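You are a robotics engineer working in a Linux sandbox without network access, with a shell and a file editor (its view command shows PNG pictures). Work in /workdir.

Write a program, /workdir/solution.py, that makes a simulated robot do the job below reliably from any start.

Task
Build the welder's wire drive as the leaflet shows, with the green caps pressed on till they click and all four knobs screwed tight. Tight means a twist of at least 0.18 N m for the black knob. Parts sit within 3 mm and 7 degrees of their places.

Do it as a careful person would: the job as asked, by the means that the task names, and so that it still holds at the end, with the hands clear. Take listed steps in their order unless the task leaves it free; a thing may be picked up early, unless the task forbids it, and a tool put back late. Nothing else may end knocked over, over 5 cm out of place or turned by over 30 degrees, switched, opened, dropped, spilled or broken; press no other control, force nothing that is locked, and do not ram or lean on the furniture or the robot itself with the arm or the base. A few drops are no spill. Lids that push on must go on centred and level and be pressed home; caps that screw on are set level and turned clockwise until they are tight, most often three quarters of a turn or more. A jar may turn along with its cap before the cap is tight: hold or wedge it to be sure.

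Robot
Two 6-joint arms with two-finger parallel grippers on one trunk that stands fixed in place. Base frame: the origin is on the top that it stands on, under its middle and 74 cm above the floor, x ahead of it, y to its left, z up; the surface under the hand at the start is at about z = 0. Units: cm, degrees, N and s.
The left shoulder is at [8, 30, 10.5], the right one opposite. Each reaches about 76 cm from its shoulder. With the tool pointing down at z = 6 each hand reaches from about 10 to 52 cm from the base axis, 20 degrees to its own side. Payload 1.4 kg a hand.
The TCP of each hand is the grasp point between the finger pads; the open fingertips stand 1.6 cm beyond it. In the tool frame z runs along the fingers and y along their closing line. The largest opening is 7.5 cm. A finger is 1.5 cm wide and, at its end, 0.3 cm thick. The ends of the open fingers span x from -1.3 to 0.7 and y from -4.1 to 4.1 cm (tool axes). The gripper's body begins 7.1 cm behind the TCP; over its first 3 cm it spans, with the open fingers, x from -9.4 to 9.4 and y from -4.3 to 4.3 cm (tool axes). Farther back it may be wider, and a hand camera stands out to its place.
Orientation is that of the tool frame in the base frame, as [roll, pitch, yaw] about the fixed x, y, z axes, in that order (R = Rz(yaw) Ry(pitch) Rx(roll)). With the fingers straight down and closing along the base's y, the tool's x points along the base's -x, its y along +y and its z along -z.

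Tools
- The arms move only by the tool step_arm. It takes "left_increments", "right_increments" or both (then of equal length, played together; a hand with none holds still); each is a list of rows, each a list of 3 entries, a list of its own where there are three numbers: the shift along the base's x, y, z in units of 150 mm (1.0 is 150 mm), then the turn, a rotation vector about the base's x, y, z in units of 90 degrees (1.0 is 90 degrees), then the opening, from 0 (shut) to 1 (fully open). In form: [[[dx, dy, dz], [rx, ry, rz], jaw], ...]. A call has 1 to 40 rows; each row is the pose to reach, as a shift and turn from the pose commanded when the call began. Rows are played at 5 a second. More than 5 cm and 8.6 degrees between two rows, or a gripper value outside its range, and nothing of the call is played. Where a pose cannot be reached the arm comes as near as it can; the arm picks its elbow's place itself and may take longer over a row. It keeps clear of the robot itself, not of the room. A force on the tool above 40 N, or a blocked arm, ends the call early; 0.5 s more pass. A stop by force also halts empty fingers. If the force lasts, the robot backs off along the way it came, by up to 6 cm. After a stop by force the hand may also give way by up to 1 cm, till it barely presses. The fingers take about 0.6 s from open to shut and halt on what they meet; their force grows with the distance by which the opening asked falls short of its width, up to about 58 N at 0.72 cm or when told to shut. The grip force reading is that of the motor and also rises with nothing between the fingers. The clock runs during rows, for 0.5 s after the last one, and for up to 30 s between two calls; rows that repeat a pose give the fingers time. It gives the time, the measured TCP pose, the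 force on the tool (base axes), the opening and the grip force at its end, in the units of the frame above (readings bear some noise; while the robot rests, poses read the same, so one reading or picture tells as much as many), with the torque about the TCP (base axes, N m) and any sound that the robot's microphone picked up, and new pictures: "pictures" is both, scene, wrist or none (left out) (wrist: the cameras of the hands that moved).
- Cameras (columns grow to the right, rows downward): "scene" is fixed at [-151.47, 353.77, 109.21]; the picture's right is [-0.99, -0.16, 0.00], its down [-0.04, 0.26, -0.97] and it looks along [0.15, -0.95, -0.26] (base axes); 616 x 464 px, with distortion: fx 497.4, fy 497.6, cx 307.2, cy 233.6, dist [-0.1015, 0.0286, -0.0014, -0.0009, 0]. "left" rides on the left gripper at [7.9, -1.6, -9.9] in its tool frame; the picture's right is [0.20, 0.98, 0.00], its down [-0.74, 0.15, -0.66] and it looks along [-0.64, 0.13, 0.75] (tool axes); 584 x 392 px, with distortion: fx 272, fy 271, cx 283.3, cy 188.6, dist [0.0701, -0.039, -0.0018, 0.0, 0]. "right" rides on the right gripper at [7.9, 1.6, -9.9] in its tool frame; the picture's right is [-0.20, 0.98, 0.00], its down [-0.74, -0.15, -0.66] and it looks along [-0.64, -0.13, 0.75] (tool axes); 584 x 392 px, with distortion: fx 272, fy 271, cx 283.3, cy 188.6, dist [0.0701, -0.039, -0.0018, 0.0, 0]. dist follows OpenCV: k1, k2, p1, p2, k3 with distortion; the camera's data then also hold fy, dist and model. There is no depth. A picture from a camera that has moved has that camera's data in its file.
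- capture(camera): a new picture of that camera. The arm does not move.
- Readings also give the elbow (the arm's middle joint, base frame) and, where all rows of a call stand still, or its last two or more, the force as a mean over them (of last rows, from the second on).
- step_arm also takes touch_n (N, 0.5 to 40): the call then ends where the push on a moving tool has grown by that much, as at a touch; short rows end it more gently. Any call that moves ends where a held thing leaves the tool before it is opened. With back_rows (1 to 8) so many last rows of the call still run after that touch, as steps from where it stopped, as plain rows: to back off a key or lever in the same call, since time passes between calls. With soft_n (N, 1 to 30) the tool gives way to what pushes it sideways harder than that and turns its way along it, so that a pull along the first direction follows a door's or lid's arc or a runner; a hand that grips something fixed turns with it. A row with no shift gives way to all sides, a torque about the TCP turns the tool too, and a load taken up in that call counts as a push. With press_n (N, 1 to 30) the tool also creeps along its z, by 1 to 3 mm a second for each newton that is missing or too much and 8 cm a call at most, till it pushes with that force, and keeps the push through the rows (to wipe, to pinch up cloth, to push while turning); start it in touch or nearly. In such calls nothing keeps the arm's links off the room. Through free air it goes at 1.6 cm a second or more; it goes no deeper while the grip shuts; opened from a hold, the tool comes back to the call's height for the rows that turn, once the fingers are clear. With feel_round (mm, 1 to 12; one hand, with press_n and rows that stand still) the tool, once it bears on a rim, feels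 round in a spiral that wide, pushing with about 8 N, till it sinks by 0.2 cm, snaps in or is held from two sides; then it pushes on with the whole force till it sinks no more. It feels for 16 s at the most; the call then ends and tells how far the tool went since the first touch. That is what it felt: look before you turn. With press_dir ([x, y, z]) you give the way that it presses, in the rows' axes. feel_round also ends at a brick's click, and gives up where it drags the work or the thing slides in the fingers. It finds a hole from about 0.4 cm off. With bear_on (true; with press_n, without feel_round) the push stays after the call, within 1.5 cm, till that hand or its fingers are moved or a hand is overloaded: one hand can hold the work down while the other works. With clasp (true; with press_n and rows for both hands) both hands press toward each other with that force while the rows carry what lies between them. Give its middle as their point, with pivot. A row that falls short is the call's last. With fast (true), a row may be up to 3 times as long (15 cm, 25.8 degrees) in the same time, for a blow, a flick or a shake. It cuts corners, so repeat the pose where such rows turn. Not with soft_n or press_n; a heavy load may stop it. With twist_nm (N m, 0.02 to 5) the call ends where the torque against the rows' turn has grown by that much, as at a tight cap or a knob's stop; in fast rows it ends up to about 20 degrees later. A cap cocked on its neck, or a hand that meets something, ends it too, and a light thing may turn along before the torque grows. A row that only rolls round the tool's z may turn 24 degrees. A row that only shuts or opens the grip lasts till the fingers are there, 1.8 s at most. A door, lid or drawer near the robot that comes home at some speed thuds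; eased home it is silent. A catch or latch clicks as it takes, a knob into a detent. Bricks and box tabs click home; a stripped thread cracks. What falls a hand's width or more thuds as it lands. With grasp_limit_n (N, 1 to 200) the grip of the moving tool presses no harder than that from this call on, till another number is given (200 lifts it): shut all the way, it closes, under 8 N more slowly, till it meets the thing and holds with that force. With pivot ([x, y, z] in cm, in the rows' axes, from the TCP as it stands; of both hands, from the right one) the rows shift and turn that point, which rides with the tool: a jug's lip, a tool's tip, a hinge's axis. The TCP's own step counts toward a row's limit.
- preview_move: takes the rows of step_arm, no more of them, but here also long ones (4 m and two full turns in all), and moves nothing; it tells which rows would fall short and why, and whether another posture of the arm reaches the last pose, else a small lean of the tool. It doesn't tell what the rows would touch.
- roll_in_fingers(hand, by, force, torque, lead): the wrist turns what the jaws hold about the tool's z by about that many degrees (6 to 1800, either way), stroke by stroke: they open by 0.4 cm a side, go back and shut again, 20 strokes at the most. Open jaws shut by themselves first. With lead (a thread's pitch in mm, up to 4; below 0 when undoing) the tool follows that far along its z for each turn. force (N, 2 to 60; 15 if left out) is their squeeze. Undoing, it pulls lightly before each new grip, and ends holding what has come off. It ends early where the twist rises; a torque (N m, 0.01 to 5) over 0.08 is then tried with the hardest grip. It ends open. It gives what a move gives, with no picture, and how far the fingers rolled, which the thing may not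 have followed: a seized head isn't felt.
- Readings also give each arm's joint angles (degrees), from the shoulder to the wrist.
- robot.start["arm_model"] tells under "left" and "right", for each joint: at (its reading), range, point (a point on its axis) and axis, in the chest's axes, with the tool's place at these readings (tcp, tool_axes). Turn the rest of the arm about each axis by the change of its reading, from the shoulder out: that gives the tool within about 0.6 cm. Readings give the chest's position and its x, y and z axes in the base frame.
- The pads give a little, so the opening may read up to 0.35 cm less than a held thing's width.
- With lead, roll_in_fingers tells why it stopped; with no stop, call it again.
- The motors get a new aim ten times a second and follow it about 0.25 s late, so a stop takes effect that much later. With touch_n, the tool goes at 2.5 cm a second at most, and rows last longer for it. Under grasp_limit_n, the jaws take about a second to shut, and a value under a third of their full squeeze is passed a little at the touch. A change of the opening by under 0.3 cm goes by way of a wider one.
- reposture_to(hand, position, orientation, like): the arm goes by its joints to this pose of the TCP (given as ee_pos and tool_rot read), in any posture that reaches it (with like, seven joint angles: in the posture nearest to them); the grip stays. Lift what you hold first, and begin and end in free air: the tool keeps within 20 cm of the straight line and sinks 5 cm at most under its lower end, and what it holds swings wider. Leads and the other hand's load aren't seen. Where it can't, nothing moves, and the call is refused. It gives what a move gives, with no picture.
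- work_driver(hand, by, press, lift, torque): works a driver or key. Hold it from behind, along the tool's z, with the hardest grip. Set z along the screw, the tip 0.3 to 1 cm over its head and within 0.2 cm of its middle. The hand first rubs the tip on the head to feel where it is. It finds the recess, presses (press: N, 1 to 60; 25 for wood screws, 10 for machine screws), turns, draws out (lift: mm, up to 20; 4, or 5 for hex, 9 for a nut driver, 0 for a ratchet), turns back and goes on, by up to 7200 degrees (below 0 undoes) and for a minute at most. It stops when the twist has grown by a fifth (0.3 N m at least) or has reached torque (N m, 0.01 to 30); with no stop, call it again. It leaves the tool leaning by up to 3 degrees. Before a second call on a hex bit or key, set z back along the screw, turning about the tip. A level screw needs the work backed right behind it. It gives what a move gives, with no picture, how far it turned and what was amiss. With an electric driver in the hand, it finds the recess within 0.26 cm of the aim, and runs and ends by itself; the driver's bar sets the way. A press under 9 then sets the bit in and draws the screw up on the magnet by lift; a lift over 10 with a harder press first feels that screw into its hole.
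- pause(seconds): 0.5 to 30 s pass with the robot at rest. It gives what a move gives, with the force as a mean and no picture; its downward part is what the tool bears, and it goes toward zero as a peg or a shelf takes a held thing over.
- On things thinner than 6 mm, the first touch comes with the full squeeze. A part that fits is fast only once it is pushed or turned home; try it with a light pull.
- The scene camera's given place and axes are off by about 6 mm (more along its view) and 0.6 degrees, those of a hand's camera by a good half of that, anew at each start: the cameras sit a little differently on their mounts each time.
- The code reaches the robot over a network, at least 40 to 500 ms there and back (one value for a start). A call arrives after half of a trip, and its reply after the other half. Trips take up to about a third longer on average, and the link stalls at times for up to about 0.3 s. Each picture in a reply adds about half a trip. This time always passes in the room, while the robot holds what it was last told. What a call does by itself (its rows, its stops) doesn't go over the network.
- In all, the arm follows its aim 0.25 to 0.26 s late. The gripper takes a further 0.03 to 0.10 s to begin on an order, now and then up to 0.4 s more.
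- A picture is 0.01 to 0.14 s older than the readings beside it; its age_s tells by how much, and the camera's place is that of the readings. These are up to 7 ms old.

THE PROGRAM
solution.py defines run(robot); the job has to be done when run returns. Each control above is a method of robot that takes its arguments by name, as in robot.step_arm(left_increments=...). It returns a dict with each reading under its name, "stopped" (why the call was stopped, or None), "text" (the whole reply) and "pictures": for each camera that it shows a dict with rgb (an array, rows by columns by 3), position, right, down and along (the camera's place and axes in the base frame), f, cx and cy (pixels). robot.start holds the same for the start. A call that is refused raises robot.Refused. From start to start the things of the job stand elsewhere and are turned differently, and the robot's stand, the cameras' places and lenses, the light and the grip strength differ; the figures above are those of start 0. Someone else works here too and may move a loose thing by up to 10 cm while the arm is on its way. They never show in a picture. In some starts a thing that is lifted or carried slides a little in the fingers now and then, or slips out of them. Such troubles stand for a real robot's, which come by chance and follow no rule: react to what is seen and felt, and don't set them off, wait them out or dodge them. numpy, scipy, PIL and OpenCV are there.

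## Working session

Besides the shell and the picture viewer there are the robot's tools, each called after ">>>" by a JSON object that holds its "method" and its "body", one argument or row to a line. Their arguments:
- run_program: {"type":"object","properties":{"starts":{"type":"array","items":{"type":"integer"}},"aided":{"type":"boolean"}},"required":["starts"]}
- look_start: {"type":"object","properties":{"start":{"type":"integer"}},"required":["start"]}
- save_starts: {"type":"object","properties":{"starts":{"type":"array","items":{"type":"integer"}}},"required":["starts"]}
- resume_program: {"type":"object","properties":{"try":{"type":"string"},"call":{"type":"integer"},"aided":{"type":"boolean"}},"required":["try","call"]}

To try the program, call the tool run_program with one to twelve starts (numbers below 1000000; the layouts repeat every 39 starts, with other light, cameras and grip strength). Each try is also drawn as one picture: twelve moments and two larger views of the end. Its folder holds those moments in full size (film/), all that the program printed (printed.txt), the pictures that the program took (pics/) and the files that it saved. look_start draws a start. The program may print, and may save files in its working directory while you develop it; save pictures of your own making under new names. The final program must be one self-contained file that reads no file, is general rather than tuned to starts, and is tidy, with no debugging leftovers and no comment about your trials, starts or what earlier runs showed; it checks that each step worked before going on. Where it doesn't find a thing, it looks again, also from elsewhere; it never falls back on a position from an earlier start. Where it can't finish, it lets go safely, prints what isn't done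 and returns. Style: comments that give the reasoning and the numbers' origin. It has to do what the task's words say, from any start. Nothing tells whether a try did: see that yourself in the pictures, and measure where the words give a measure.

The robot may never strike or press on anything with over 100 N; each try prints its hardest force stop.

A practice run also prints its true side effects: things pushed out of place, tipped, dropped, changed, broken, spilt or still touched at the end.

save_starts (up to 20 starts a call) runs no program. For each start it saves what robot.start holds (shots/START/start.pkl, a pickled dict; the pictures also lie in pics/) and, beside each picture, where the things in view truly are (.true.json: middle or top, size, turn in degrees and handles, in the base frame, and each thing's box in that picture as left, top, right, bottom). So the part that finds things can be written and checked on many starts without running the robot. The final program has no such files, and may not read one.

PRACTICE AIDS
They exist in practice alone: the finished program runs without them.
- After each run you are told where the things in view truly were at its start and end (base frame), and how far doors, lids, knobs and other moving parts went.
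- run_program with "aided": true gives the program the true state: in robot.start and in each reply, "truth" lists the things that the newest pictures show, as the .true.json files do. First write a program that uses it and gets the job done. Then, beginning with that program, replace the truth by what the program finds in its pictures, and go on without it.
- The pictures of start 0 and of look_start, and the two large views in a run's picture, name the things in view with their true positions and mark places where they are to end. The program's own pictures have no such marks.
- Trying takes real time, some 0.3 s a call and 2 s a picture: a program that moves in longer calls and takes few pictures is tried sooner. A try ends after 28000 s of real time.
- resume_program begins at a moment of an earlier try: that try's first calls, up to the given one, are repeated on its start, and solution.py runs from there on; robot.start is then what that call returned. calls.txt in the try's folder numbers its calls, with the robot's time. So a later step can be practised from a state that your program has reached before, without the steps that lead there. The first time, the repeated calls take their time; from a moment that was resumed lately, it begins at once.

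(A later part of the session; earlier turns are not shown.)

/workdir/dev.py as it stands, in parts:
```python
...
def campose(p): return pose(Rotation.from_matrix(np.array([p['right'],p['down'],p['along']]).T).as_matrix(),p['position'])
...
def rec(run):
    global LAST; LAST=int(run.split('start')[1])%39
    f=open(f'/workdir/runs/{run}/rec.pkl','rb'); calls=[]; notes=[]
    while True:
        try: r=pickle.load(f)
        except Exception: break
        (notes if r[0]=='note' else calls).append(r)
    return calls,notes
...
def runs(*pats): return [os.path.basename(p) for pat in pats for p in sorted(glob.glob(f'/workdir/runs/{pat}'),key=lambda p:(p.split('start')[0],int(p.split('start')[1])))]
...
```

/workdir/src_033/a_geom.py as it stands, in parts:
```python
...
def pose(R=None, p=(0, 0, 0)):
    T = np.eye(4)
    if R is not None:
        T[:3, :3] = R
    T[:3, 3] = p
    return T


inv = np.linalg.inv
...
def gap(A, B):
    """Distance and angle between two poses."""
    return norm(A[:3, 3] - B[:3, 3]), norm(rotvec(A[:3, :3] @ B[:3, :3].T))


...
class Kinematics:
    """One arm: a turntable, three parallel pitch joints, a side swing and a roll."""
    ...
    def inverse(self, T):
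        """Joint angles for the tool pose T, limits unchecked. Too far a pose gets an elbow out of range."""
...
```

```bash
cd /workdir && cat > t64.py <<'E'
from dev import *
for run in runs(*sys.argv[1:]):
    calls,notes=rec(run)
    st=calls[0][2]
    last=st
    def rp(r,h): return pose(Rotation.from_euler("xyz", r[h+"_tool_rot"], degrees=True).as_matrix(), r[h+"_ee_pos"])
    M={h:inv(rp(st,h))@campose(st['pictures'][h]) for h in('left','right')}
    chest = pose(np.array(st["chest axes"]).T, st["chest position"])
    K={h:Kinematics(st["arm_model"][h], chest) for h in M}
    for n,c in enumerate(calls[:40]):
        r=c[2]
        if c[0]=='capture':
            h=c[1]['camera']
            print(run,n,h,np.round(gap(rp(last,h)@M[h],campose(r['pictures'][h])),2), np.array(last[h+'_joint angles']), K[h].inverse(rp(last,h)).round(1), r.get(h+'_joint angles'), r['pictures'][h].get('age_s'))
        elif c[0]=='step_arm': last=r
E
python t64.py 033_start29 033_start30
```

```text
033_start29 2 right [0.08 0.15] [ -0.1 -28.9   0.   84.1  50.   90.   -0.1] [  0.  -28.9  84.2  50.   90.   -0. ] None 0.115
033_start29 4 left [0.03 0.18] [  0.3 -28.9   0.   83.6  50.4  90.1   0.2] [  0.3 -28.9  83.7  50.3  90.2   0.2] None 0.125
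033_start29 6 right [0.03 0.15] [ -0.1 -17.1   0.  100.6  80.9  90.1  -0.2] [  0.  -17.  100.6  80.9  90.2  -0.1] None 0.122
033_start29 8 right [0.08 0.16] [  2.4 -28.9   0.  130.3  62.8 133.  -68.3] [  2.4 -28.9 130.3  62.7 133.  -68.3] None 0.116
033_start29 10 right [0.26 0.46] [-62.4 -64.1   0.  126.8  83.1  59.4  38.4] [-61.8 -64.2 126.9  82.8  59.7  38.9] None 0.105
033_start29 12 right [0.28 0.64] [ -2.4 -55.6   0.  142.7  64.3 116.  110.4] [ -2.4 -55.6 142.8  64.3 116.1 110.5] None 0.107
033_start29 14 right [0.1  0.17] [-45.9 -18.9   0.  126.2  58.   57.7  52. ] [-45.8 -18.9 126.2  57.9  57.7  52. ] None 0.097
033_start29 16 right [0.07 0.13] [-38.2 -17.    0.  106.1  82.6  78.7 -95.8] [-38.1 -16.9 106.1  82.6  78.7 -95.8] None 0.115
033_start29 18 right [0.06 0.14] [-23.4  22.7   0.   73.2  84.8 107.5 -53.8] [-23.4  22.8  73.1  84.9 107.5 -53.8] None 0.119
033_start29 20 right [0.04 0.11] [-59.   -3.    0.   92.6  83.6 106.2 -75.3] [-58.9  -3.   92.5  83.6 106.2 -75.2] None 0.107
033_start29 22 right [0.1  0.22] [  5.8  -2.7   0.  103.2  75.8  72.5 -82.3] [  5.8  -2.7 103.1  75.9  72.5 -82.3] None 0.112
033_start29 24 right [0.02 0.07] [ -5.5  29.    0.   61.3  69.4  94.4 -29.4] [ -5.5  29.   61.3  69.4  94.5 -29.4] None 0.098
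033_start29 26 right [0.08 0.13] [-63.4   4.7   0.   95.1  71.2  92.6  -8.2] [-63.4   4.7  95.1  71.2  92.6  -8.2] None 0.121
033_start29 28 right [0.08 0.17] [-35.4  20.2   0.   82.1  47.4  95.2  46. ] [-35.4  20.3  82.   47.4  95.2  46. ] None 0.12
033_start29 30 right [0.05 0.07] [-41.5  25.1   0.   70.4  68.1  92.9 -12.6] [-41.5  25.2  70.3  68.2  92.9 -12.6] None 0.103
033_start29 32 right [0.06 0.12] [-31.4  23.7   0.   70.1  62.7  96.  -75.5] [-31.4  23.7  70.1  62.6  95.9 -75.5] None 0.103
033_start29 34 right [0.06 0.12] [  5.5  20.8   0.   72.5  77.2  88.5 -34.1] [  5.5  20.9  72.5  77.1  88.5 -34.2] None 0.114
033_start29 36 right [0.13 0.17] [ 67.7 -26.7   0.  131.4  68.5  81.7 -43.5] [ 67.6 -26.7 131.4  68.4  81.6 -43.7] None 0.11
033_start29 38 right [0.02 0.08] [ 56.6 -24.9   0.  135.1  67.5  93.9  34.1] [ 56.7 -24.9 135.2  67.4  94.   34.1] None 0.119
033_start30 2 right [0.06 0.25] [ -0.7 -28.8   0.   84.1  50.1  89.4  -0.5] [ -0.6 -28.8  84.1  50.2  89.5  -0.4] None 0.026
033_start30 4 left [0.06 0.12] [  0.1 -28.6   0.   83.3  50.5  89.9   0. ] [  0.2 -28.7  83.3  50.4  90.    0. ] None 0.046
033_start30 6 right [0.04 0.08] [ -0.2 -16.7   0.  100.2  81.2  89.8   0. ] [ -0.1 -16.8 100.3  81.2  89.9  -0. ] None 0.017
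033_start30 8 right [0.13 0.16] [ 26.3 -38.4   0.  117.5  76.2 104.3 103.6] [ 26.2 -38.4 117.5  76.3 104.2 103.6] None 0.043
033_start30 10 right [0.1  0.24] [-22.1 -45.    0.  128.1  68.9  72.2  63.9] [-22.1 -45.1 128.1  68.9  72.2  63.8] None 0.018
033_start30 12 right [0.07 0.12] [  8.5 -42.    0.  128.8  73.   94.4 -61.2] [  8.5 -42.  128.8  73.1  94.4 -61.2] None 0.025
033_start30 14 right [0.06 0.08] [-24.6 -24.4   0.  120.3  65.4  89.2 -16.3] [-24.6 -24.5 120.4  65.4  89.2 -16.3] None 0.023
033_start30 16 right [0.09 0.07] [-24.1 -13.9   0.  110.3  82.5  63.8  67.6] [-24.1 -13.9 110.3  82.5  63.7  67.6] None 0.024
033_start30 18 right [0.08 0.05] [ 37.6   5.9   0.   94.3  73.2  95.6 -39.5] [ 37.7   5.9  94.3  73.3  95.6 -39.5] None 0.037
033_start30 20 right [0.03 0.09] [-38.4  35.9   0.   57.   73.8  83.5 -22.6] [-38.4  35.9  57.   73.8  83.6 -22.5] None 0.018
033_start30 22 right [0.07 0.06] [-37.4 -34.9   0.  131.2  60.4 112.   81.1] [-37.5 -35.  131.2  60.4 112.   81. ] None 0.045
033_start30 24 right [0.1  0.08] [-23.9 -43.7   0.  131.7  57.6  94.2 112.1] [-24.  -43.8 131.8  57.6  94.2 112.1] None 0.032
033_start30 26 right [0.05 0.08] [ 70.3 -45.3   0.  134.7  71.1  82.8  93.9] [ 70.4 -45.3 134.7  71.2  82.8  94. ] None 0.033
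033_start30 28 right [0.07 0.09] [22.6 18.   0.  80.3 46.6 89.8 96.6] [22.6 18.  80.4 46.6 89.7 96.6] None 0.016
033_start30 30 right [0.08 0.06] [-53.  -38.2   0.  118.9  83.7  88.1  90.6] [-53.  -38.2 118.9  83.7  88.1  90.6] None 0.042
033_start30 32 right [0.04 0.08] [ 30.6 -12.7   0.  111.5  79.7  87.8 103.8] [ 30.6 -12.7 111.5  79.8  87.8 103.8] None 0.023
033_start30 34 right [0.05 0.09] [ -5.2 -34.7   0.  124.   84.1  92.4  43.8] [ -5.1 -34.7 124.   84.1  92.4  43.9] None 0.037
033_start30 36 right [0.09 0.09] [-95.6 -24.5   0.  125.2  77.8  64.3  68.7] [-95.7 -24.4 125.1  77.9  64.3  68.5] None 0.027
033_start30 38 right [0.09 0.06] [-89.3 -19.9   0.  116.9  70.   78.7  93.9] [-89.4 -19.9 116.9  70.   78.7  93.8] None 0.016
```

```bash
cd /workdir && cat src/f_find.py; cat t59.py; cat t63.py
```

```text
# ----------------------------------------------------------------------------
# Finding things in a picture: first by colour and silhouette, then exactly by their edges.
# ----------------------------------------------------------------------------
# The colours of each family of look-alikes, with its kinds.
FAMILIES = (((BLUE,), ("arm",)), ((RED,), ("tensioner",)), ((GREEN,), ("cap",)),
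            ((YELLOW, ORANGE, BRASS), ("yellow", "orange", "pinion")), ((GREY,), ("gear", "steel", "roller", "knob")))
FAMILY = {kind: family for family in FAMILIES for kind in family[1]}
COLOURED = {"arm": 2, "tensioner": 1}  # these have bare metal or black after so many solids


class Part:
    """A part at the pose T, last measured from `distance` away."""

    def __init__(self, kind, T, distance=0.0, score=1.0):
        self.kind, self.T, self.distance, self.score = kind, T, distance, score
        self.lead = 0.0  # the log odds against its being something else, or lying otherwise
        self.failures = 0

    def resembles(self, other):
        return self.kind == other.kind and np.less(gap(nearest(self.kind, other.T, self.T), self.T), (2, 40)).all()

    @property
    def shape(self):
        return SHAPES[self.kind]

    @property
    def middle(self):
        return apply(self.T, self.shape.middle)

    @property
    def on_body(self):
        return self.middle[2] > PLATE_HEIGHT - 1

    @property
    def rest(self):
        return int(np.argmax(rests(self.kind)[:, 2, :3] @ self.T[2, :3]))


def find_plate(view, colours):
    """The pose of the plate, a grey oblong with bare table round it, both ways round. Empty if there is none."""
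    step = 0.5
    plane = grid(*(np.arange(-50, 50, step) + at for at in view.eye[:2]), [PLATE_HEIGHT])[:, :, 0]
    colours = view.sample(colours, plane, HIDDEN)
    evidence = np.select([colours == GREY, colours != HIDDEN], [0.3, -1]).astype(np.float32)
    offsets, guesses = grid(*[np.arange(-34, 35) * step] * 2, [0])[:, :, 0], []
    for turn in range(-90, 90, 6):
        outside = (abs(offsets @ rot(Z, turn)) - BODY.solids[0].max(0))[..., :2].max(2)
        template = np.where(outside < 0, 1, -1.0 * (outside < 3)).astype(np.float32)
        _, score, _, (column, row) = cv2.minMaxLoc(cv2.matchTemplate(evidence, template, cv2.TM_CCORR))
        guesses.append((score, turn, plane[row + 34, column + 34]))
    score, turn, middle = max(guesses, key=lambda guess: guess[0])
    # A whole plate scores 1400; the corner of a larger grey thing gets a third of that.
    return [pose(rot(Z, turn + half), middle) for half in (0, 180) if score > 520]


def find_body(view, fingers):
    """Search a picture for the body. If that fails, the camera may look some degrees higher or lower than is known."""
    colours, best = view.colours(grown(view.silhouette(*fingers[:2]), 5)), Match(None)
    for pitch in 0, 5, -5, 10, -10:
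        pitched = view.seen_from(view.camera @ pose(rot(X, pitch)))
        for T in find_plate(pitched, colours) if best.support < 0.45 else []:
            T = view.camera @ inv(pitched.camera) @ T
            spread = np.c_[spread_of(0.4, 3), np.r_[0.05 * (T[:3, 3] - view.eye), 0, 0, 0]]  # its distance is least sure
            match = view.fit(BODY, view.fit(BODY, T, spread, [fingers]).T, spread / 2, [fingers])
            best = max(best, match, key=lambda match: match.support)
    return best


def family_mask(colours, family):
    """The pixels of a family's colours, with bores, inserts and highlights filled in."""
    mask = np.isin(colours, family[0])
    if BRASS in family[0]:
        mask |= (colours == WOOD) & (patches(colours == WOOD)[1] < 3000)  # pale brass has the colour of wood
    return grown(opened(mask | (patches(~mask)[1] < 900), 1), 1) & (colours != HIDDEN)


def thick_points(mask):
    """The middles of a mask's blobs with their half thickness in pixels, the thickest first."""
    depth = cv2.distanceTransform(np.pad(mask, 1).astype(np.uint8), cv2.DIST_L2, 5)[1:-1, 1:-1]
    rows, columns = np.nonzero((depth >= cv2.dilate(depth, disc(6))) & (depth > 2.5))
    points = []
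    for n in np.argsort(-depth[rows, columns]):
        pixel = np.array([columns[n], rows[n]], float)
        if all(norm(pixel - other) > 1.5 * half for other, half in points):
            points.append((pixel, depth[rows[n], columns[n]]))
    return points


class Blob:
    """A blob with its surroundings at 8 pixels a cm, to lay silhouettes on."""

    HALF = 64  # pixels; enough for the longest part

    def __init__(self, view, colours, own, pixel, reach, point):
        numbers, _ = patches(own & painted(view.size, [pixel + circle(reach, 0)[:, :2]]))
        members = np.argwhere(numbers == numbers[int(pixel[1]), int(pixel[0])])
        self.pixel, self.size = members.mean(0)[::-1], len(members) ** 0.5
        self.view, self.zoom = view, 8 / view.scale(point)
        layers = np.dstack([own, own | (colours == GREY), colours != HIDDEN]).astype(np.float32)
        warp = np.c_[self.zoom * np.eye(2), self.HALF - self.zoom * self.pixel]
        self.layers = cv2.warpAffine(layers, warp, (2 * self.HALF + 1,) * 2)

    def masks(self, kind, T):
        """The coloured area and the whole silhouette of a part, in a square round the blob's centroid."""
        view, shape = self.view, SHAPES[kind]
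        pixels = np.clip((view.project(apply(T, shape.corners)) - self.pixel) * self.zoom, -self.HALF, self.HALF)
        half = int(abs(pixels).max()) + 6
        polygons = np.split(pixels + half, np.cumsum([len(solid) for solid in shape.solids[:-1]]))
        count, size = COLOURED.get(kind, len(polygons)), (2 * half + 1,) * 2
        coloured, plain = painted(size, polygons[:count]), painted(size, polygons[count:])
        # The plain solids hide the coloured ones if they are on the camera's side.
        in_front = T[:3, 0] @ (view.eye - T[:3, 3]) > 0 and (coloured & ~plain).any()
        return coloured & ~plain if in_front else coloured, coloured | plain

    def overlap(self, kind, T):
        """Overlap over union of a part laid on the blob's centroid, and the pixel that its middle then has."""
        coloured, whole = self.masks(kind, T)
        offset = len(whole) // 2 - np.argwhere(coloured).mean(0)[::-1]
        own, solid, shown = cv2.getRectSubPix(self.layers, whole.shape, tuple(self.HALF + offset)).transpose(2, 0, 1)
        rim = grown(whole, 5) & ~whole
        union = whole.sum() + 2 * own[rim].sum() + 0.7 * (1 - shown[rim]).sum()
        return np.where(coloured, own, solid)[whole].sum() / union, self.pixel + offset / self.zoom

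    def odds(self, part, match):
        """The log odds that the blob is this fitted part. The weights are a logistic fit to labelled pictures."""
        coloured, whole = self.masks(part.kind, part.T)
        own, solid, shown = cv2.getRectSubPix(self.layers, whole.shape, (self.HALF, self.HALF)).transpose(2, 0, 1)
        near = grown(whole, 1)
        filled, spilt = np.where(coloured, own, solid)[whole].mean(), own[grown(whole, 5) & ~near].mean()
        return (16 * (filled - spilt) - 2 * shown[near & ~whole].mean() + match.support * (18.6 + min(match.length / self.size, 14))
                + 3.1 * telltale(self.view, part) + 2 * part.T[2, 2] - 22.4)


def lightness(view, colours):
    """The brightness of each pixel against that of the mat. Wood is a quarter brighter; black things stay under 0.8."""
    levels = (view.rgb[..., 1] / np.where(colours == WOOD, 1.25, 1))[colours <= WOOD]
    return view.rgb.mean(2) / np.median(levels if len(levels) else view.rgb)


def likely_kinds(view, light, kinds, pixel, half):
    """Narrow a family down by the tint within `half` pixels of a blob's middle."""
    inner = painted(view.size, [pixel + circle(0.85 * half, 0)[:, :2]])
    (red, blue), light = np.median(view.ratios[inner], 0), np.median(light[inner])
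    if "orange" in kinds:
        return ["orange"] if red > -0.47 * blue else ["yellow", "pinion"]
    if "knob" in kinds:
        return ["gear"] * int(light > 0.9) + ["steel"] * int(light > 0.55) + ["knob", "roller"] * int(light < 0.95)
    return kinds


def telltale(view, part):
    """Evidence from the end of a part that faces the camera, of about -1 to 1.

    A knob shows its brass thread, which a black roller lacks. A cap shows a dark bore at its lower end only.
    """
    facing = part.T[:3, 2] @ unit(view.eye - part.middle)
    z, sureness = 2 * part.shape.middle[2] * (facing > 0), min(4 * facing ** 2, 1)

    def contrast(image, *radii):
        inner, outer = (np.median(view.sample(image, apply(part.T, circle(radius, z)), 0)) for radius in radii)
        return np.clip((inner - outer) / 0.15 - 1, -sureness, 1)

    if part.kind == "cap":
        bore = contrast(-np.log(view.rgb[..., 1] + 4), 0.2, 0.6)
        return 1.5 * bore if facing < 0 else -2 * max(bore, 0)
    return contrast(view.ratios @ [1, -1], 0.47, 0.85) if part.kind == "knob" else 0
"""replay find_body on the first pictures"""
from dev import *
run=sys.argv[1]; calls,notes=rec(run); s=Scout(Fake(calls[0][2])); ims=[]
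import inspect
src=open('src/f_find.py').read(); src=src[src.index('def find_plate'):src.index('def family_mask')].replace('    # A whole','    S.append(int(score))\n    # A whole'); exec(src)
PAL=np.array([(60,90,60),(200,160,110),(130,130,130),(0,255,0),(0,0,255),(255,0,0),(255,255,0),(255,128,0),(170,140,0),(0,0,0)],'uint8')
for n,(name,kw,o) in enumerate(calls[:int(sys.argv[2])]):
    if name=='step_arm': s.link.reply=o
    if name=='capture':
        arm=[a for a in s.bench.arms if a.name==kw['camera']][0]; p=pic_of(calls[n])
        if n<5: arm.find_mount(p); continue
        v=View(p,arm.tool@arm.mount); S=[]; m=find_body(v,arm.fingers(v)); print(n,arm.name,S,m.support)
        c=v.colours(grown(v.silhouette(*arm.fingers(v)[:2]),5)); ims+=[draw(v,p['rgb'],[(BODY,m.T,[],(0,255,0))] if m.T is not None else [],1),draw(v,PAL[c],[],1)]
os.path.exists('pics/m.png') and os.remove('pics/m.png'); mont(ims[0:6:2]+ims[1:6:2],'pics/m.png',3,1,False)
"""outliers among survey pictures"""
from dev import *
from multiprocessing import Pool
cv2.setNumThreads(1)
def one(run):
    try: calls,notes=rec(run); s=job_at(run,0,calls)
    except Exception: return []
    end=int([l for l in open(f'runs/{run}/log.txt') if 'SURVEY' in l][0].split()[0]); out=[]
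    for n in range(6,min(end,36)+1):
        if calls[n][0]!='capture': continue
        A=[a for a in s.arms if a.name==calls[n][1]['camera']]
        if not A: continue
        a=A[0]; k=max(i for i in range(n) if calls[i][0]!='capture'); j=max(i for i in range(k) if calls[i][0]!='capture')
        s.link.reply=calls[j][2]; q0=a.joints; s.link.reply=calls[k][2]; v=a.view_of(pic_of(calls[n]),a.tool@a.mount); f=a.fingers(v)
        if v.shows(apply(s.bench.body,BODY.points),[f]).mean()<.5: continue
        m=v.fit(BODY,s.bench.body,spread_of(.2,.5,s.bench.body[:3,3]-v.eye),[f])
        if m.support<.36: m=find_body(v,f)
        out.append((run,n,a.name[0],a.joints,a.joints-q0,len(list(calls[k][1].values())[0]),calls[k][2]['time']-calls[j][2]['time'],m.support,np.array(gap(m.T,s.bench.body)) if m.T is not None else np.array([99,99]),norm((apply(a.read_pose,a.model.wrist)-a.model.base)[:2]),a.calibration.load(a.joints)[1]))
    return out
if __name__=='__main__':
    out=sum(Pool(2).map(one,runs('020*','022*','032*','033_start3[2-9]','033_start43','033_start80'),1),[]); pickle.dump(out,open('outl.pkl','wb')); print(len(out))
    for o in out:
        if o[8][0]>.6 or o[3][1]<-43: print(o[0],o[1],o[2],o[3].round(),o[4].round(),o[5],f'{o[6]:.1f}s sup {o[7]:.2f}',o[8],f'wr {o[9]:.1f} load {o[10]:.1f}')
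```

```bash
cd /workdir && cat src/g_bench.py
```

```text
# ----------------------------------------------------------------------------
# The bench: a map of the bare table, the drive's body and the parts.
# ----------------------------------------------------------------------------
BOARD_HEIGHT = 0.9
PLATE_REACH = BODY.corners.max(0)
SURROUND = box((-11, 13), (-13, 13), [0])  # the ground that the body mostly hides
CELL = 0.4
CELLS = grid(np.arange(-40, 85, CELL), np.arange(-110, 110, CELL), [0])[:, :, 0]


def depth_in(mask):
    """How far each cell lies inside the mask, in cm; below 0 outside."""
    inside, outside = (cv2.distanceTransform(side.astype(np.uint8), cv2.DIST_L2, 5) for side in (mask, ~mask))
    return CELL * np.clip(np.where(mask, inside - 0.5, 0.5 - outside), -200, 200)


def cells_round(points):
    """The cells in the hull of these points."""
    return painted(CELLS.shape[1::-1], [(points - CELLS[0, 0])[:, 1::-1] / CELL])


def cell_of(points):
    index = np.clip(np.round((points - CELLS[0, 0])[..., :2] / CELL), 0, np.array(CELLS.shape[:2]) - 1).astype(int)
    return index[..., 0], index[..., 1]


class Floor:
    """What has been seen of the table. Whatever has not been seen bare is taken for an obstacle."""

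    def __init__(self):
        self.mat, self.wood, self.looked, self.hunch = np.zeros((4, *CELLS.shape[:2]), np.float32)
        self.bare = np.zeros(CELLS.shape[:2], bool)
        self.unknown = ~self.bare
        self.board = self.blocked = self.tall = self.leaflet = self.beyond = depth_in(self.bare)

    def enter(self, view, colours):
        strong = grown(opened((colours > GREY) & (colours < HIDDEN), 4), 8)  # fringes of these may pass for wood
        bare = opened(colours <= WOOD, 3) & ~strong
        colours = np.where(bare | (colours == HIDDEN), colours, GREY)
        distance = np.linalg.norm(CELLS - view.eye, axis=2)
        near = (distance < 60) & ((CELLS - view.eye) @ view.camera[:3, 2] > 0.55 * distance)
        low, high = (view.sample(colours, CELLS[near] + z * Z, HIDDEN) for z in (0, BOARD_HEIGHT))
        weight = (35 / distance[near]) ** 4  # near pictures are both sharper and better placed
        self.mat[near] += weight * ((low == MAT) | (high == MAT))
        self.wood[near] += weight * ((low == WOOD) & (high == WOOD))
        self.looked[near] += np.minimum(weight, 1.5) * (low != HIDDEN)
        self.bare[near] |= low == MAT

    def digest(self, home, explained, behind):
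        """Turn the votes into distance maps. The masks: the robot's own room, cells with known things, cells behind the body."""
        numbers, areas = patches(opened(self.wood > self.mat, 2))
        board = np.zeros_like(self.bare)
        for number in np.unique(numbers[areas * CELL ** 2 > 120]):
            board |= cells_round(CELLS[numbers == number])
        self.board = depth_in(opened(board & (self.wood >= self.mat), 1))
        free = self.bare | (self.board > -1.2) & ((self.wood > 0) | (self.board < 0)) | explained
        free = patches(free)[1] * CELL ** 2 > 100
        self.unknown = opened(~free, 1)
        self.blocked = depth_in(opened(~free, 3))
        self.tall = depth_in(opened(~(free | home), 3))
        self.leaflet = depth_in(patches((self.tall > 0) & behind)[1] * CELL ** 2 > 300)
        self.beyond = depth_in(~cells_round(CELLS[opened(free & self.bare, 6) | home | behind]))

    def suspect(self, point):
        """Something has gone from there, so the table round it is worth a new look."""
        near = np.exp(-(np.linalg.norm((CELLS - point)[..., :2], axis=2) / 14) ** 2)
        self.hunch = self.hunch / 2 + near
        self.looked *= np.where(near > 0.05, 0, 0.7)

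    def height(self, point):
        return BOARD_HEIGHT * (self.board[cell_of(point)] > 0)

    def hides(self, points, eye, margin):
        """Whether a board, taken to be wider by the margin, lies between each point and the eye."""
        crossing = points + (eye - points) * (BOARD_HEIGHT - points[:, 2:]) / (eye[2] - points[:, 2:])
        return (points[:, 2] < BOARD_HEIGHT) & (self.board[cell_of(points)] < 1) & (self.board[cell_of(crossing)] > -margin)

    def above_ground(self, points, margin=0.0):
        """The distance to the table and to the boards, which are taken to be wider by the margin."""
        return np.minimum(points[..., 2], np.maximum(-self.board[cell_of(points)] - margin, points[..., 2] - BOARD_HEIGHT))

    def from_obstacles(self, points):
        """The distance to all unknown ground, which is taken to rise from its rim at 60 degrees.

        In the robot's own room nothing is taller than 11 cm, or the hands could not have started there. The leaflet,
        27 cm tall, leans back at that slope but has upright sides. Beyond all the table seen there may be a wall.
        """
        cell, z = cell_of(points), points[..., 2]
        low, tall = (np.maximum(-depth[cell], 0.5 * (z - 1.5) - 0.87 * depth[cell]) for depth in (self.blocked, self.tall))
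        card = np.maximum(-0.9 * self.leaflet[cell_of(points - 0.5 * z[..., None] * X)], z - 27)
        return np.min([np.maximum(low, z - 11), tall, card, -self.beyond[cell]], 0)


class Bench:
    def __init__(self, arms):
        self.arms, self.floor = arms, Floor()
        self.body, self.loose, self.built = None, [], []
        self.mishaps = []  # tool poses at which something went wrong
        self.flat = set(DISCS)  # only a fall can leave these kinds standing on their rims
        self.caution = 1.0  # the share of the usual margins that is kept; it sinks while no plan is found

    def things(self, but=None):
        """The (shape, pose) of all known things."""
        body = [] if self.body is None else [(BODY, self.body), (HOUSING, self.body)]
        return body + [(part.shape, part.T) for part in self.loose + self.built if part is not but]

    def lose(self, part):
        if part in self.loose:
            self.loose.remove(part)
        self.floor.suspect(part.middle)

    def blockers(self, arm, view, but=None):
        return arm.blockers(view) + [(shape, T, -0.05) for shape, T in self.things(but)] + [(self.floor, np.eye(4), 0.2)]

    def digest(self):
        # The robot's room reaches as far as its hands stand at the start, and as wide as they are when rolled.
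        home = np.vstack([apply(arm.calibration.stand, arm.model.base + box((-35, 44), (-12, 12), [0])) for arm in self.arms])
        explained = cells_round(apply(self.body, SURROUND))
        for part in self.loose:
            explained |= cells_round(part.middle + circle(part.shape.radius + 0.8, 0))
        self.floor.digest(cells_round(home), explained, cells_round(apply(self.body, box((15, 60), (-30, 30), [0]))))

    def clearance(self, points, but=None, reach=4.0):
        """The distance from each point to all but the ground and the robot, exact up to `reach`."""
        flat = points.reshape(-1, 3)
        clear = self.floor.from_obstacles(flat)
        low, high = flat.min(0), flat.max(0)
        for shape, T in self.things(but):
            middle = apply(T, shape.middle)
            if norm(np.clip(middle, low, high) - middle) < shape.radius + reach:
                local = apply(inv(T), flat)
                near = (abs(local - shape.middle) < shape.corners.max(0) - shape.middle + reach).all(1)
                clear[near] = np.minimum(clear[near], shape.distance(local[near]))
        return clear.reshape(points.shape[:-1])

    def ground(self, view, pixel, height, on_plate=False):
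        """Where a pixel's ray meets something `height` above the plate, or above a board or the table."""
        level = PLATE_HEIGHT + 0.3 if on_plate else self.floor.height(view.at_height(pixel, BOARD_HEIGHT / 2 + height))
        return view.at_height(pixel, level + height)

    def lies(self, view, pixel, kind, on_plate):
        """All ways in which such a part can lie at that pixel: flat, or tipped over the edge of a board."""
        shape = SHAPES[kind]
        for rest in rests(kind)[:1 if kind in self.flat else None]:
            height = apply(rest, shape.middle)[2]
            point = self.ground(view, pixel, height, on_plate)
            stands = [pose(None, point - height * Z)]
            if abs(self.floor.board[cell_of(point)]) < 1.5 and not on_plate:  # the map is no surer than that of a board's edge
                stands = [pose(None, view.at_height(pixel, level + height) - height * Z) for level in (0, BOARD_HEIGHT)]
            if abs(self.floor.board[cell_of(point)] + shape.radius / 2) < shape.radius / 2 + 0.8:
                around = circle(1.5, 0, 8)[:-1]
                edge = unit(np.cross(self.floor.board[cell_of(point + around)] @ around, Z))
                for tip in [rot(edge, min(42 / shape.radius, 28))] + [rot(edge, 38)] * (kind not in ROUND):
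                    stands.append(pose(tip, view.at_height(pixel, height + 0.5) - height * tip[:, 2]))
            step = 360 if kind in ROUND and abs(rest[2, 2]) > 0.9 else 15
            for stand in stands:
                yield from stand @ spins(step, 180 if kind == "orange" and abs(rest[2, 2]) > 0.9 else 360) @ rest

    def measure(self, arm, view, part, but=None, shift=0.2, turn=7.0):
        """Fit a part's edges. Its distance is the most doubtful; it can lean only at a board's edge or on the body."""
        uneven = abs(self.floor.board[cell_of(part.middle)]) < part.shape.radius + 0.8 or part.on_body
        lean = turn if uneven else 1.0
        spin = 10 * part.T[:3, 2] * (part.kind == "knob")
        spread = np.c_[spread_of(shift, (lean, lean, turn)), np.r_[0.3 * unit(part.middle - view.eye), 0, 0, 0], np.r_[0, 0, 0, spin]]
        return view.fit(part.shape, part.T, spread, self.blockers(arm, view, but or part))

    def settle(self, view, part):
        """A part's size gives its distance to 0.35 cm, the ground under it to 0.15. Weigh the two, if it lies flat."""
        rest, middle = rests(part.kind)[part.rest], part.middle
        up, ray = part.T[:3, :3] @ rest[2, :3], middle - view.eye
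        bottom = middle[2] - apply(rest, part.shape.middle)[2]
        at_edge = abs(self.floor.board[cell_of(middle)]) < 1
        above = bottom - (BOARD_HEIGHT * (bottom > BOARD_HEIGHT / 2) if at_edge else self.floor.height(middle))
        if angle(up, Z) < 6 and abs(above) < 0.8:
            part.T = shifted(turned(part.T, swing(up, Z), middle), -0.75 * above * ray / ray[2])

    def identify(self, arm, blob, kinds, known, on_plate):
        """The part that best explains a blob, or None. Silhouettes make a short list; edges decide."""
        view, best = blob.view, []
        guesses = [(*blob.overlap(kind, T), kind, T) for kind in kinds for T in self.lies(view, blob.pixel, kind, on_plate)]
        guesses.sort(key=lambda guess: -guess[0])
        for score, pixel, kind, T in itertools.takewhile(lambda guess: guess[0] > max(0.55, guesses[0][0] - 0.15), guesses):
            part = Part(kind, T, score=score)
            rivals = [other for other in best if (other.kind, other.rest) == (kind, part.rest) and abs(other.T - T)[2, 3] < 0.8]
            apart = 0 if kind in ROUND and abs(T[2, 2]) > 0.8 else 25
            if len(rivals) < 2 + 2 * (kind in ("orange", "yellow", "knob")) and all(gap(other.T, T)[1] > apart for other in rivals):
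                part.T = shifted(T, view.at_height(pixel, part.middle[2]) - part.middle)
                best.append(part)
        best += [Part(known.kind, known.T)] if known else []
        for part in best:
            match = self.measure(arm, view, part, known)
            part.T, part.distance = match.T, norm(part.middle - view.eye)
            part.score = blob.odds(part, match)
            if known and part.resembles(known):  # earlier pictures count too, far ones less
                part.score += known.lead * min(part.distance / known.distance, 1) ** 2 * (part.score > -2)
            self.settle(view, part)
        found = max((part for part in best if part.score > 0), key=lambda part: part.score, default=None)
        if found:
            found.lead = min([6, found.score] + [found.score - part.score for part in best if not part.resembles(found)])
        return found

    def notice(self, arm, view, anew=None):
        """Bring the map and the loose parts up to date from a picture. The part `anew` is measured in any case."""
        hidden = view.silhouette(*arm.fingers(view)[:2])
        for part in self.built + [arm.held] * bool(arm.held):
            hidden |= view.silhouette(part.shape, part.T)
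        seen = view.colours(grown(hidden, 5))
        plate = view.silhouette(BODY, self.body)
        on_table = np.where(grown(plate | view.silhouette(HOUSING, self.body), 3) & (seen == GREY), HIDDEN, seen)
        on_body, light = np.where(grown(~plate, 3), on_table, seen), lightness(view, seen)
        self.floor.enter(view, on_table)
        self.digest()
        taken = np.zeros_like(hidden)

        def confirm(family, own):
            """Forget known parts whose place is bare, and pass over those that have been seen better before."""
            for part in [part for part in self.loose if part.kind in family[1] and not part.on_body]:
                area, distance = view.silhouette(part.shape, part.T), norm(part.middle - view.eye)
                shown = view.shows(apply(part.T, part.shape.corners), [(BULK, self.body, 0)]).mean()
                if shown < 0.8 or np.mean(seen[area] != HIDDEN) < 0.7:
                    continue
                if distance < 1.3 * part.distance + 15 and own[grown(area, 3)].mean() < 0.08:
                    self.lose(part)
                elif distance > 0.8 * part.distance and own[area].mean() > 0.45 and part is not anew:
                    taken[grown(area, 2)] = True

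        def discover(family, own, thinnest):
            """Find out what the blobs of this mask are."""
            for pixel, half in thick_points(own):
                bare = np.mean(on_table[painted(view.size, [pixel + circle(2 * half + 6, 0)[:, :2]]) & ~own] <= WOOD)
                on_plate = bare < 0.25 and (abs(apply(inv(self.body), self.ground(view, pixel, 0.8, True))) < PLATE_REACH).all()
                point = self.ground(view, pixel, 0.8, on_plate)
                if (taken[int(pixel[1]), int(pixel[0])] or norm(point - view.eye) > 52
                        or not thinnest < half / view.scale(point) < 3.3 or bare < 0.25 and not on_plate):
                    continue
                known = min((part for part in self.loose if part.kind in family[1]
                             and norm(np.cross(part.middle - point, view.rays(pixel))) < part.shape.radius + 0.7),
                            key=lambda part: norm(part.middle - point), default=None)
                # Grey parts are round, and may touch other grey things in the picture.
                blob = Blob(view, on_body if on_plate else on_table, own, pixel, half * (1.5 if GREY in family[0] else 9), point)
                kinds = [kind for kind in likely_kinds(view, light, family[1], pixel, half)
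                         if sum(part.kind == kind for part in self.built) < KIT[kind]]
                found = self.identify(arm, blob, kinds, known, on_plate)
                if found and all(norm(found.middle - part.middle) > 1.5 for part in self.built):
                    taken[grown(view.silhouette(found.shape, found.T), 2)] = True
                    if known is None:
                        self.loose.append(found)
                    elif found.distance < 1.2 * known.distance or known is anew or norm(found.middle - known.middle) > 1.5:
                        vars(known).update(vars(found), failures=known.failures)

        for family in FAMILIES:
            mask = family_mask(on_table, family) & ~taken
            confirm(family, mask)
            discover(family, mask, 0.35)
        # Black parts stand out from the leaflet and the plate only by being darker, and their undersides mirror the mat.
        black = np.isin(on_body, (GREY, YELLOW, BRASS)) & (light < 0.8) | (on_body <= WOOD) & (light < 0.36)
        discover(FAMILY["knob"], family_mask(np.where(black, GREY, MAT), FAMILY["knob"]) & ~taken, 0.65)
        self.digest()
```

```bash
cd /workdir && cat src/k_seats.py src/l_fitter.py
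```

```text
# ----------------------------------------------------------------------------
# The leaflet: each part's seat on the body, in the order of its steps.
# ----------------------------------------------------------------------------
class Seat:
    """Where a part belongs: its pose on the body, or on the part of the seat `on`.

    `entry` is how far above that pose the part first meets its post or frame.
    """

    def __init__(self, kind, at, entry, turn=0.0, on=None):
        self.kind, self.T, self.entry, self.on = kind, pose(rot(Z, turn), at), entry, on
        self.part, self.done, self.fastenings, self.turns = None, False, 0, 0.0

    def pose(self, body):
        return (self.on.part.T if self.on else body) @ self.T


def leaflet():
    sides = [(side, np.array([1, side, 1])) for side in (1, -1)]
    # The stops leave an arm 2 degrees of play each way. Set back a little, it leaves room for its roller.
    arms = [Seat("arm", PIVOT_POST * flip, POST_TOP, (ARM_HEADING + 1) * side) for side, flip in sides]
    pin, pin_top = 5.5 * X, SHAPES["arm"].corners[:, 2].max()
    return [Seat("pinion", PINION_POST, PINION_POST_TOP),
            *(Seat("gear", DRIVE_POST * flip, POST_TOP) for _, flip in sides),
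            *arms,
            *(Seat("tensioner", TENSIONER_FRAME * flip, 0.46) for _, flip in sides),
            *(Seat("yellow", OUTER_FRAME * flip, 0.72, -90 * side) for side, flip in sides),
            Seat("orange", MIDDLE_FRAME, 0.72, 90),
            *(Seat("steel", DRIVE_POST * flip + 1.2 * Z, POST_TOP - 1.2) for _, flip in sides),
            *(Seat("roller", pin + 1.2 * Z, pin_top - 1.2, on=arm) for arm in arms),
            *(Seat("cap", pin + 2.5 * Z, pin_top - 2.5, on=arm) for arm in arms),
            *(Seat("knob", post * flip + THREAD_START * Z, POST_TOP - THREAD_START) for post in (DRIVE_POST, PIVOT_POST) for _, flip in sides)]


# ----------------------------------------------------------------------------
# Handling the parts.
# ----------------------------------------------------------------------------
GRIP = 40  # N; at this the pads slip on a knob at about 0.4 N m, which spares its thread
KNOB_OPENING = 3.7


class Fitter(Scout):
    def route(self, part, seat):
        return Route(self.bench, self.arms, part, seat)

    @contextlib.contextmanager
    def attempt(self, tool):
        """If the work inside goes wrong, later plans shy away from this tool pose."""
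        try:
            yield
        except Trouble:
            self.bench.mishaps.append(tool)
            raise

    def approach(self, part, seat, route):
        """Bring a hand over a part and look, until the part lies as the plan took it to. Gives the route and the grasp."""
        bench, kind = self.bench, part.kind
        for _ in range(4):
            if route.cost == np.inf:
                raise Trouble(f"there is no way to take the {part.kind}")
            arm, before, planned = route.arm, part.T, part.T @ route.hold
            with self.attempt(planned):
                self.travel(arm, arm.calibration.inverse(backed(planned, HOVER)), route.opening)
                view = arm.look()
                if not part.on_body:
                    bench.notice(arm, view, anew=part)
                if part.T is before:  # glare or neighbours spoil its colour, so its edges have to do
                    match = bench.measure(arm, view, part)
                    if match.support > (0.3 if part.on_body else 0.5) and part in bench.loose:
                        part.T = match.T
                    else:
                        bench.lose(part)
                if part.T is before or part.kind != kind:
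                    raise Trouble(f"the {kind} is not where it was")
            grasp = min(part.T @ likenesses(part.kind) @ route.hold, key=lambda tool: gap(tool, planned)[1])
            log('approach', part.kind, part.middle, part.rest, arm.name, f'cost {route.cost:.1f} lean {angle(grasp[:3, 2], -Z):.0f} score {part.score:.1f}', np.array(gap(grasp, planned)), route.stop is not None, true_error(self, part))
            if np.less(gap(grasp, planned), (0.9, 10)).all():
                return route, grasp
            route = self.route(part, seat)
        raise Trouble(f"the {part.kind} looks different each time")

    def pick(self, part, route, grasp):
        arm = route.arm
        if arm.reach(backed(grasp, 1.8), 0.25):
            arm.reach(grasp, 0.13)
        reached = gap(arm.tool, grasp)[0] < 1.35 - self.bench.caution
        log('  at grasp', apply(inv(grasp), arm.tool[:3, 3]))
        if reached:
            arm.grip(0, grasp_limit_n=GRIP)
        if not reached or not -0.7 < arm.width - route.width < 0.3 or part.on_body and self.stays_down(arm):
            arm.grip(route.opening)
            arm.slide(backed(grasp, HOVER))
            raise Trouble(f"the fingers missed the {part.kind}")
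        arm.held, arm.hold = part, inv(part.T) @ grasp @ pose(None, apply(inv(grasp), arm.tool[:3, 3]) * [1, 0, 1])
        self.bench.loose.remove(part)
        arm.slide(shifted(grasp, max(PLATE_HEIGHT + POST_TOP + 0.6 - part.T[2, 3], 1.5) * Z) if part.on_body
                  else shifted(backed(grasp, HOVER - 1.5), 1.5 * Z))
        self.measure_hold(arm, arm.look(), 0.2)

    def measure_hold(self, arm, view, doubt=0.08):
        """Fit the part in the fingers: as it was, and as if it had slid along the pads and turned between them."""
        part, T = arm.held, inv(arm.hold)
        view = view.seen_from(arm.mount)
        spin = spread_of(0, 1, T[:3, :3] @ part.shape.middle)[:, 3:] @ T[:3, 2] * (7 if part.kind in ROUND else 10 * doubt)
        kept, slid = (view.fit(part.shape, T, np.c_[spread, spin], [arm.fingers(view)])
                      for spread in (spread_of((doubt, 0.04, doubt), 3 * doubt), spread_of((0.5, 0.04, 0.5), (1.5, 15, 1.5))))
        match = slid if slid.support > kept.support + 0.08 else kept  # more freedom alone gains less than that
        log('  hold', f'w {arm.width:.2f} sup {kept.support:.2f} {slid.support:.2f}', apply(match.T, part.shape.middle) - apply(T, part.shape.middle), rotvec(match.T @ inv(T)))
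        SPY.note('hold', dict(n=SPY.n, kind=part.kind, T0=T, T=match.T, mount=arm.mount, w=arm.width, h=arm.name, sup=match.support))
        if match.support < 0.2 or arm.width < 0.5:
            raise Trouble(f"the {part.kind} is not in the fingers as it should be")
        arm.hold, part.T = inv(match.T), arm.tool @ match.T

    def let_go(self, arm, away, extra=0.8):
        part, tool = arm.held, arm.tool
        part.T, arm.held = tool @ inv(arm.hold), None
        self.bench.loose.append(part)
        arm.slide(shifted(tool, -0.1 * Z))  # or the hand would spring to its command as it opens
        arm.grip(arm.width + extra)
        for _ in range(3):
            if arm.slide(shifted(tool, away), 0.8) and gap(arm.tool, shifted(tool, away))[0] < 0.8:
                break
        arm.follow([arm.raised(arm.aim, 2)])

    def set_down(self, arm, drop, slack=1.0):
        """Set the held part down on the table, with the tool within `slack` of this pose."""
        with self.attempt(drop):
            self.travel(arm, arm.calibration.inverse(shifted(drop, 3 * Z)))
            with contextlib.suppress(Trouble):
                self.measure_hold(arm, arm.look())
            corners = apply(drop @ inv(arm.hold), arm.held.shape.corners)
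            drop = shifted(drop, (self.bench.floor.height(corners.mean(0)) - corners[:, 2].min()) * Z)
            arm.reach(shifted(drop, Z), 0.3)
            arm.slide(shifted(drop, -0.3 * Z), 0.4)
            log('  set down', (arm.tool @ inv(arm.hold))[:3, 3], arm.tool[:3, 3] - drop[:3, 3], arm.reading('wrist_force'))
            if gap(arm.tool, drop)[0] > slack:
                arm.slide(shifted(drop, 4 * Z))
                raise Trouble(f"the {arm.held.kind} does not get down to the table")
        self.let_go(arm, -3 * drop[:3, 2], 1.5)

    def put_away(self, arm):
        """Get a part that cannot be put in as it is held back onto the table; at worst askew, with the fingers straight down."""
        part, options = arm.held, []
        for T, rest in zip(*places(self.bench, [arm], part)):
            for hold, drawback in (arm.hold, HOP * bool(rest)), (pose(DOWN, 3.5 * Z), 5 * HOP):
                cost, drop, _ = stance(self.bench, arm, part, T, hold, arm.width, 3)
                options.append((cost + drawback, drop))
        for cost, drop in sorted(options, key=lambda option: option[0])[:8]:
            if arm.held and arm.width > 0.5 and cost < np.inf:
                with contextlib.suppress(Trouble):
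                    self.set_down(arm, drop, 2.5)  # it may have slid down in the fingers

    def watch_body(self, arm, view):
        """Find the body in a picture. It stands loose, so a misfit beyond the arm's errors means that it has been moved."""
        bench = self.bench
        borne = [part for part in bench.built + bench.loose if part.on_body]

        def fit(T, spread):
            blockers = [(part.shape, T @ inv(bench.body) @ part.T, 0.1) for part in borne]
            return view.fit(BODY, T, spread, blockers + arm.blockers(view))

        match = fit(bench.body, spread_of(0.2, 0.5, bench.body[:3, 3] - view.eye))
        if match.support < 0.36:  # a right fit finds half of the edges, a wrong one a sixth
            wide = spread_of((1.3, 1.3, 0.1), (0.3, 0.3, 7))
            guesses = [fit(shifted(bench.body, offset), wide) for offset in box(range(-9, 10, 3), range(-9, 10, 3), [0])]
            match = fit(max(guesses + [match], key=lambda guess: (guess.support - 0.2) * guess.length).T, wide / 3)
        log('  body', f'sup {match.support:.2f}', match.T[:3, 3] - bench.body[:3, 3], rotvec(match.T @ inv(bench.body)))
        if match.support < 0.3:
            raise Trouble("the body does not show as it should")
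        if gap(match.T, bench.body)[0] > 0.8 or abs(rotvec(match.T @ inv(bench.body))[2]) > 1.2:
            log('BODY MOVED')
            move = pose(rot(Z, heading(match.T[:3, 0])), [*match.T[:2, 3], PLATE_HEIGHT]) @ inv(bench.body)
            bench.body = move @ bench.body
            for part in borne:
                part.T = move @ part.T
        self.learn(arm, view, match)

    def sight(self, arm, seat):
        """Take a picture over the body. Gives the view and the seat's pose as this arm has to aim for it."""
        bench, view = self.bench, arm.look()
        if arm.held:
            self.measure_hold(arm, view)
        self.watch_body(arm, view)
        if arm.held:
            arm.held.T = view.camera @ inv(arm.hold @ arm.mount)
            log('  part', apply(inv(seat.pose(bench.body)), arm.held.T[:3, 3]), f'tilt {angle(arm.held.T[:3, 2], Z):.1f}', true_error(self, arm.held))
        if seat.on:
            carrier = seat.on.part
            spread = spread_of((0.02, 0.02, 0.01), (0.1, 0.1, 1.5), carrier.middle - carrier.T[:3, 3])
            found = view.fit(carrier.shape, carrier.T, spread, bench.blockers(arm, view, carrier))
            log('  carrier', f'sup {found.support:.2f} len {found.length:.0f}', apply(inv(seat.on.pose(bench.body)) @ found.T, 5.5 * X) - 5.5 * X)
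            carrier.T = found.T
        SPY.note('sight', dict(n=SPY.n, camera=view.camera, mount=arm.mount, w=arm.width, h=arm.name, body=bench.body, seat=(seat.kind, seat.pose(bench.body)), held=arm.held and arm.held.T, built=[(p.kind, p.T) for p in bench.built]))
        return view, arm.tool @ arm.mount @ inv(view.camera) @ seat.pose(bench.body)

    def lower(self, arm, tool, seat):
        """Lower the held part until the tool has this pose. Where it bears on a rim before that, rub it in."""
        def height():
            return arm.tool[2, 3] - tool[2, 3]

        arm.reach(shifted(tool, (seat.entry + 0.4) * Z), 0.07)
        log('  above', arm.tool[:3, 3] - tool[:3, 3])
        # Once on its pin, a pressure roller is drawn back, or it might come to sit on the steel roller's rim.
        wanted, rubs, aside = height(), 0, 0.35 * self.bench.body[:3, 0] * (seat.kind == "roller")
        while wanted > 0:
            if aside.any() and height() < seat.entry - 0.4:
                arm.shift(aside)
                aside = 0 * aside
            step = 1.2 if wanted > 1.0 else wanted + 0.4
            arm.shift(-step * Z)
            wanted -= step
            log('  down', f'{wanted:.2f}', arm.tool[:3, 3] - tool[:3, 3], arm.reading('wrist_force'))
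            if height() > max(wanted + 0.55, 0.28):
                rubs += 1
                if rubs > 3 or not arm.rub():
                    return False
                log('  felt', arm.tool[:3, 3] - tool[:3, 3], arm.reading('wrist_force'), rotvec(arm.tool @ inv(tool)))
                wanted = max(height(), 0.01)
                arm.slide(pose(tool[:3, :3], arm.tool[:3, 3]))
        return True

    def stays_down(self, arm):
        """Whether the held part stands a pull of about 4 N, as a knob does once its thread has caught. 7 N would tip the body."""
        start = arm.tool
        arm.slide(shifted(start, 0.9 * Z), 0.3, rest=2)
        risen = arm.tool[2, 3] - start[2, 3]
        log('  pull', f'{risen:.2f}', arm.reading('wrist_force'))
        arm.slide(shifted(start, -0.3 * Z), 0.4)
        return risen < 0.4

    def fit_in(self, arm, seat):
        """Take the held part to its seat, put it in, and look whether it sits right."""
        bench, part, lift, clicks = self.bench, arm.held, seat.entry + LIFT, self.link.clicks
        cost, tool, _ = stance(bench, arm, part, shifted(seat.pose(bench.body), 0.3 * Z), arm.hold, arm.width, lift - 0.4, fussy=True)
        if cost == np.inf:
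            bench.mishaps.append(seat.pose(bench.body) @ arm.hold)
            raise Trouble(f"the {part.kind} cannot be put in as it is held")
        log('fit_in', f'cost {cost:.1f} lean {angle(tool[:3, 2], -Z):.0f}', arm.calibration.inverse(tool).round())
        with self.attempt(tool):
            self.travel(arm, arm.calibration.inverse(shifted(tool, (lift - 0.3) * Z)))
            for _ in range(3):
                tool = nearest(part.kind, self.sight(arm, seat)[1], arm.tool @ inv(arm.hold)) @ arm.hold
                self.lower(arm, tool, seat)
                if self.link.clicks > clicks:
                    break
                view, _ = self.sight(arm, seat)
                if view.across(part.T[:3, 3], seat.pose(bench.body)[:3, 3]) < 0.25 and gap(part.T, seat.pose(bench.body))[0] < 0.5:
                    break
                if seat.kind == "knob" and self.stays_down(arm):
                    break
                arm.reach(shifted(tool, lift * Z), 0.3)
            else:
                raise Trouble(f"the {part.kind} does not go in")
            self.let_go(arm, min(lift, 2.5) * Z)
            if self.link.clicks <= clicks:  # a cap that has clicked is home, and would now lift its arm along
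                self.check(arm, part, seat)
        bench.loose.remove(part)
        bench.built.append(part)
        seat.part, seat.done = part, seat.kind not in ("cap", "knob")

    def check(self, arm, part, seat):
        """Look whether a part sits in its seat."""
        view, _ = self.sight(arm, seat)
        goal = part.T = nearest(part.kind, seat.pose(self.bench.body), part.T)
        match = self.bench.measure(arm, view, part, shift=0.15, turn=5)
        off = view.across(apply(match.T, part.shape.middle), part.middle)
        turn = gap(match.T, nearest(part.kind, goal, match.T))[1]
        log('  RESULT', part.kind, f'sup {match.support:.2f} off {off:.2f} turn {turn:.1f}', true_error(self, part))
        if match.support < 0.2 or off > (0.45 if seat.on else 0.25) or turn > 7:  # a pressure arm swings a little unseen
            part.T = match.T
            raise Trouble(f"the {part.kind} does not sit right")

    def press_home(self, seat):
        """Push on a cap with shut fingers until it clicks. The arm gives way by a cm for each 6 N, so this ends near 25 N."""
        cap, clicks, options = seat.part, self.link.clicks, []
        for arm, pitch in itertools.product(self.arms, range(-21, 22, 7)):
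            # Of leaning fingers, the lower corner goes on the cap's middle.
            hold = pose(rot(Y, pitch) @ DOWN, cap.shape.corners.max(0) * Z) @ pose(None, (np.clip(pitch / 30, -0.45, 0.45), 0, -TIP))
            options.append((*stance(self.bench, arm, cap, cap.T, hold, 0, 1.5, fussy=True)[:2], arm))
        cost, tool, arm = min(options, key=lambda option: option[0])
        if cost == np.inf:
            raise Trouble("no hand can press the cap")
        with self.attempt(tool):
            self.travel(arm, arm.calibration.inverse(shifted(tool, 1.5 * Z)), 0.1)
        tool = shifted(tool, self.sight(arm, seat)[1][:3, 3] - cap.T[:3, 3])
        arm.reach(shifted(tool, 0.5 * Z))
        for _ in range(5):
            if self.link.clicks > clicks or not arm.shift(-Z):
                break
            log('  press', arm.tool[:3, 3] - tool[:3, 3], arm.reading('wrist_force'))
        arm.shift(-0.5 * Z)
        arm.slide(shifted(tool, 1.5 * Z))
        arm.follow([arm.raised(arm.aim, 2)], 3)
        self.check(arm, cap, seat)

    def tighten(self, seat):
        """Screw a knob down, stroke by stroke, until it stands a twist of about 0.3 N m."""
        def twist():
            """The hand's roll trails its command by a degree for each 0.13 N m, friction included."""
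            return 0.13 * rotvec(arm.model.forward(arm.joints) @ inv(arm.model.forward(arm.aim)))[2]

        def nudge(turn):
            arm.slide(turned(tools[0], rot(Z, -turn), tools[0][:3, 3]))
            log('    twist', f'{twist() - idle:.2f}', arm.reading('torque')[2], arm.reading('finger_force'))
            return twist()

        arm, tools = stroke(self.bench, self.arms, seat.part, KNOB_OPENING)
        log('tighten', arm.name, 8 * len(tools), f'lean {angle(tools[0][:3, 2], -Z):.0f}')
        self.travel(arm, arm.raised(arm.calibration.inverse(tools[0]), 2.8), KNOB_OPENING)
        self.sight(arm, seat)
        # A command 0.5 cm too low pushes with 3 N, so that the thread bites.
        back, forth = arm.calibration.inverse(tools), arm.calibration.inverse(shifted(tools, -0.5 * Z))
        arm.follow([back[0]])
        arm.reach(tools[0])
        stiff, idle = 0, 0.09  # how many grips in a row have met resistance, and the twist that open fingers show
        for _ in range(6 + 8 * 45 // len(tools)):  # the thread has six turns, and a turn has 45 rows
            idle = np.mean([nudge(turn) for turn in (3, 5, 7)]) if stiff else idle
            arm.grip(0, grasp_limit_n=1.5 * GRIP if stiff or seat.turns > 7 else GRIP)
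            if abs(arm.width - 2.6) > 0.4:
                break
            if stiff:
                greatest = 0
                for turn in np.arange(10.5, 29, 3.5):  # no such step can add more than 0.2 N m
                    greatest = greatest if greatest > 0.29 else max(greatest, nudge(turn) - idle)
                seat.done = greatest > (0.29 if stiff < 3 else 0.22)  # a weak grip may slip before the higher mark
                stiff = (stiff + 1) * (greatest > 0.15)
            else:
                stiff = not arm.play(forth, twist_nm=0.27) or twist() > idle + 0.09
            end = np.argmin(abs(back[:, 5] - arm.joints[5]))
            seat.turns += end / 45
            log('   stroke', f'{seat.turns:.2f} lag {twist():.2f}', arm.tool[:3, 3] - tools[end][:3, 3], arm.reading('wrist_force'), arm.reading('torque')[2])
            arm.slide(arm.tool)
            arm.grip(KNOB_OPENING)
            if seat.done and seat.turns > 3:
                break
            if seat.done:  # stuck this early it is cocked, so it is turned back for a new start
                log('COCKED')
                arm.play(back[end:])
                arm.grip(0)
                seat.done, seat.turns, stiff, end = False, 0, 0, -1
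            arm.play(back[end::-1])
        arm.grip(KNOB_OPENING)
        arm.follow([arm.raised(arm.aim, 4)])
        if not seat.done:
            raise Trouble("the knob does not get tight")
        seat.part.T = shifted(seat.part.T, (THREAD_END - THREAD_START) * Z)
```

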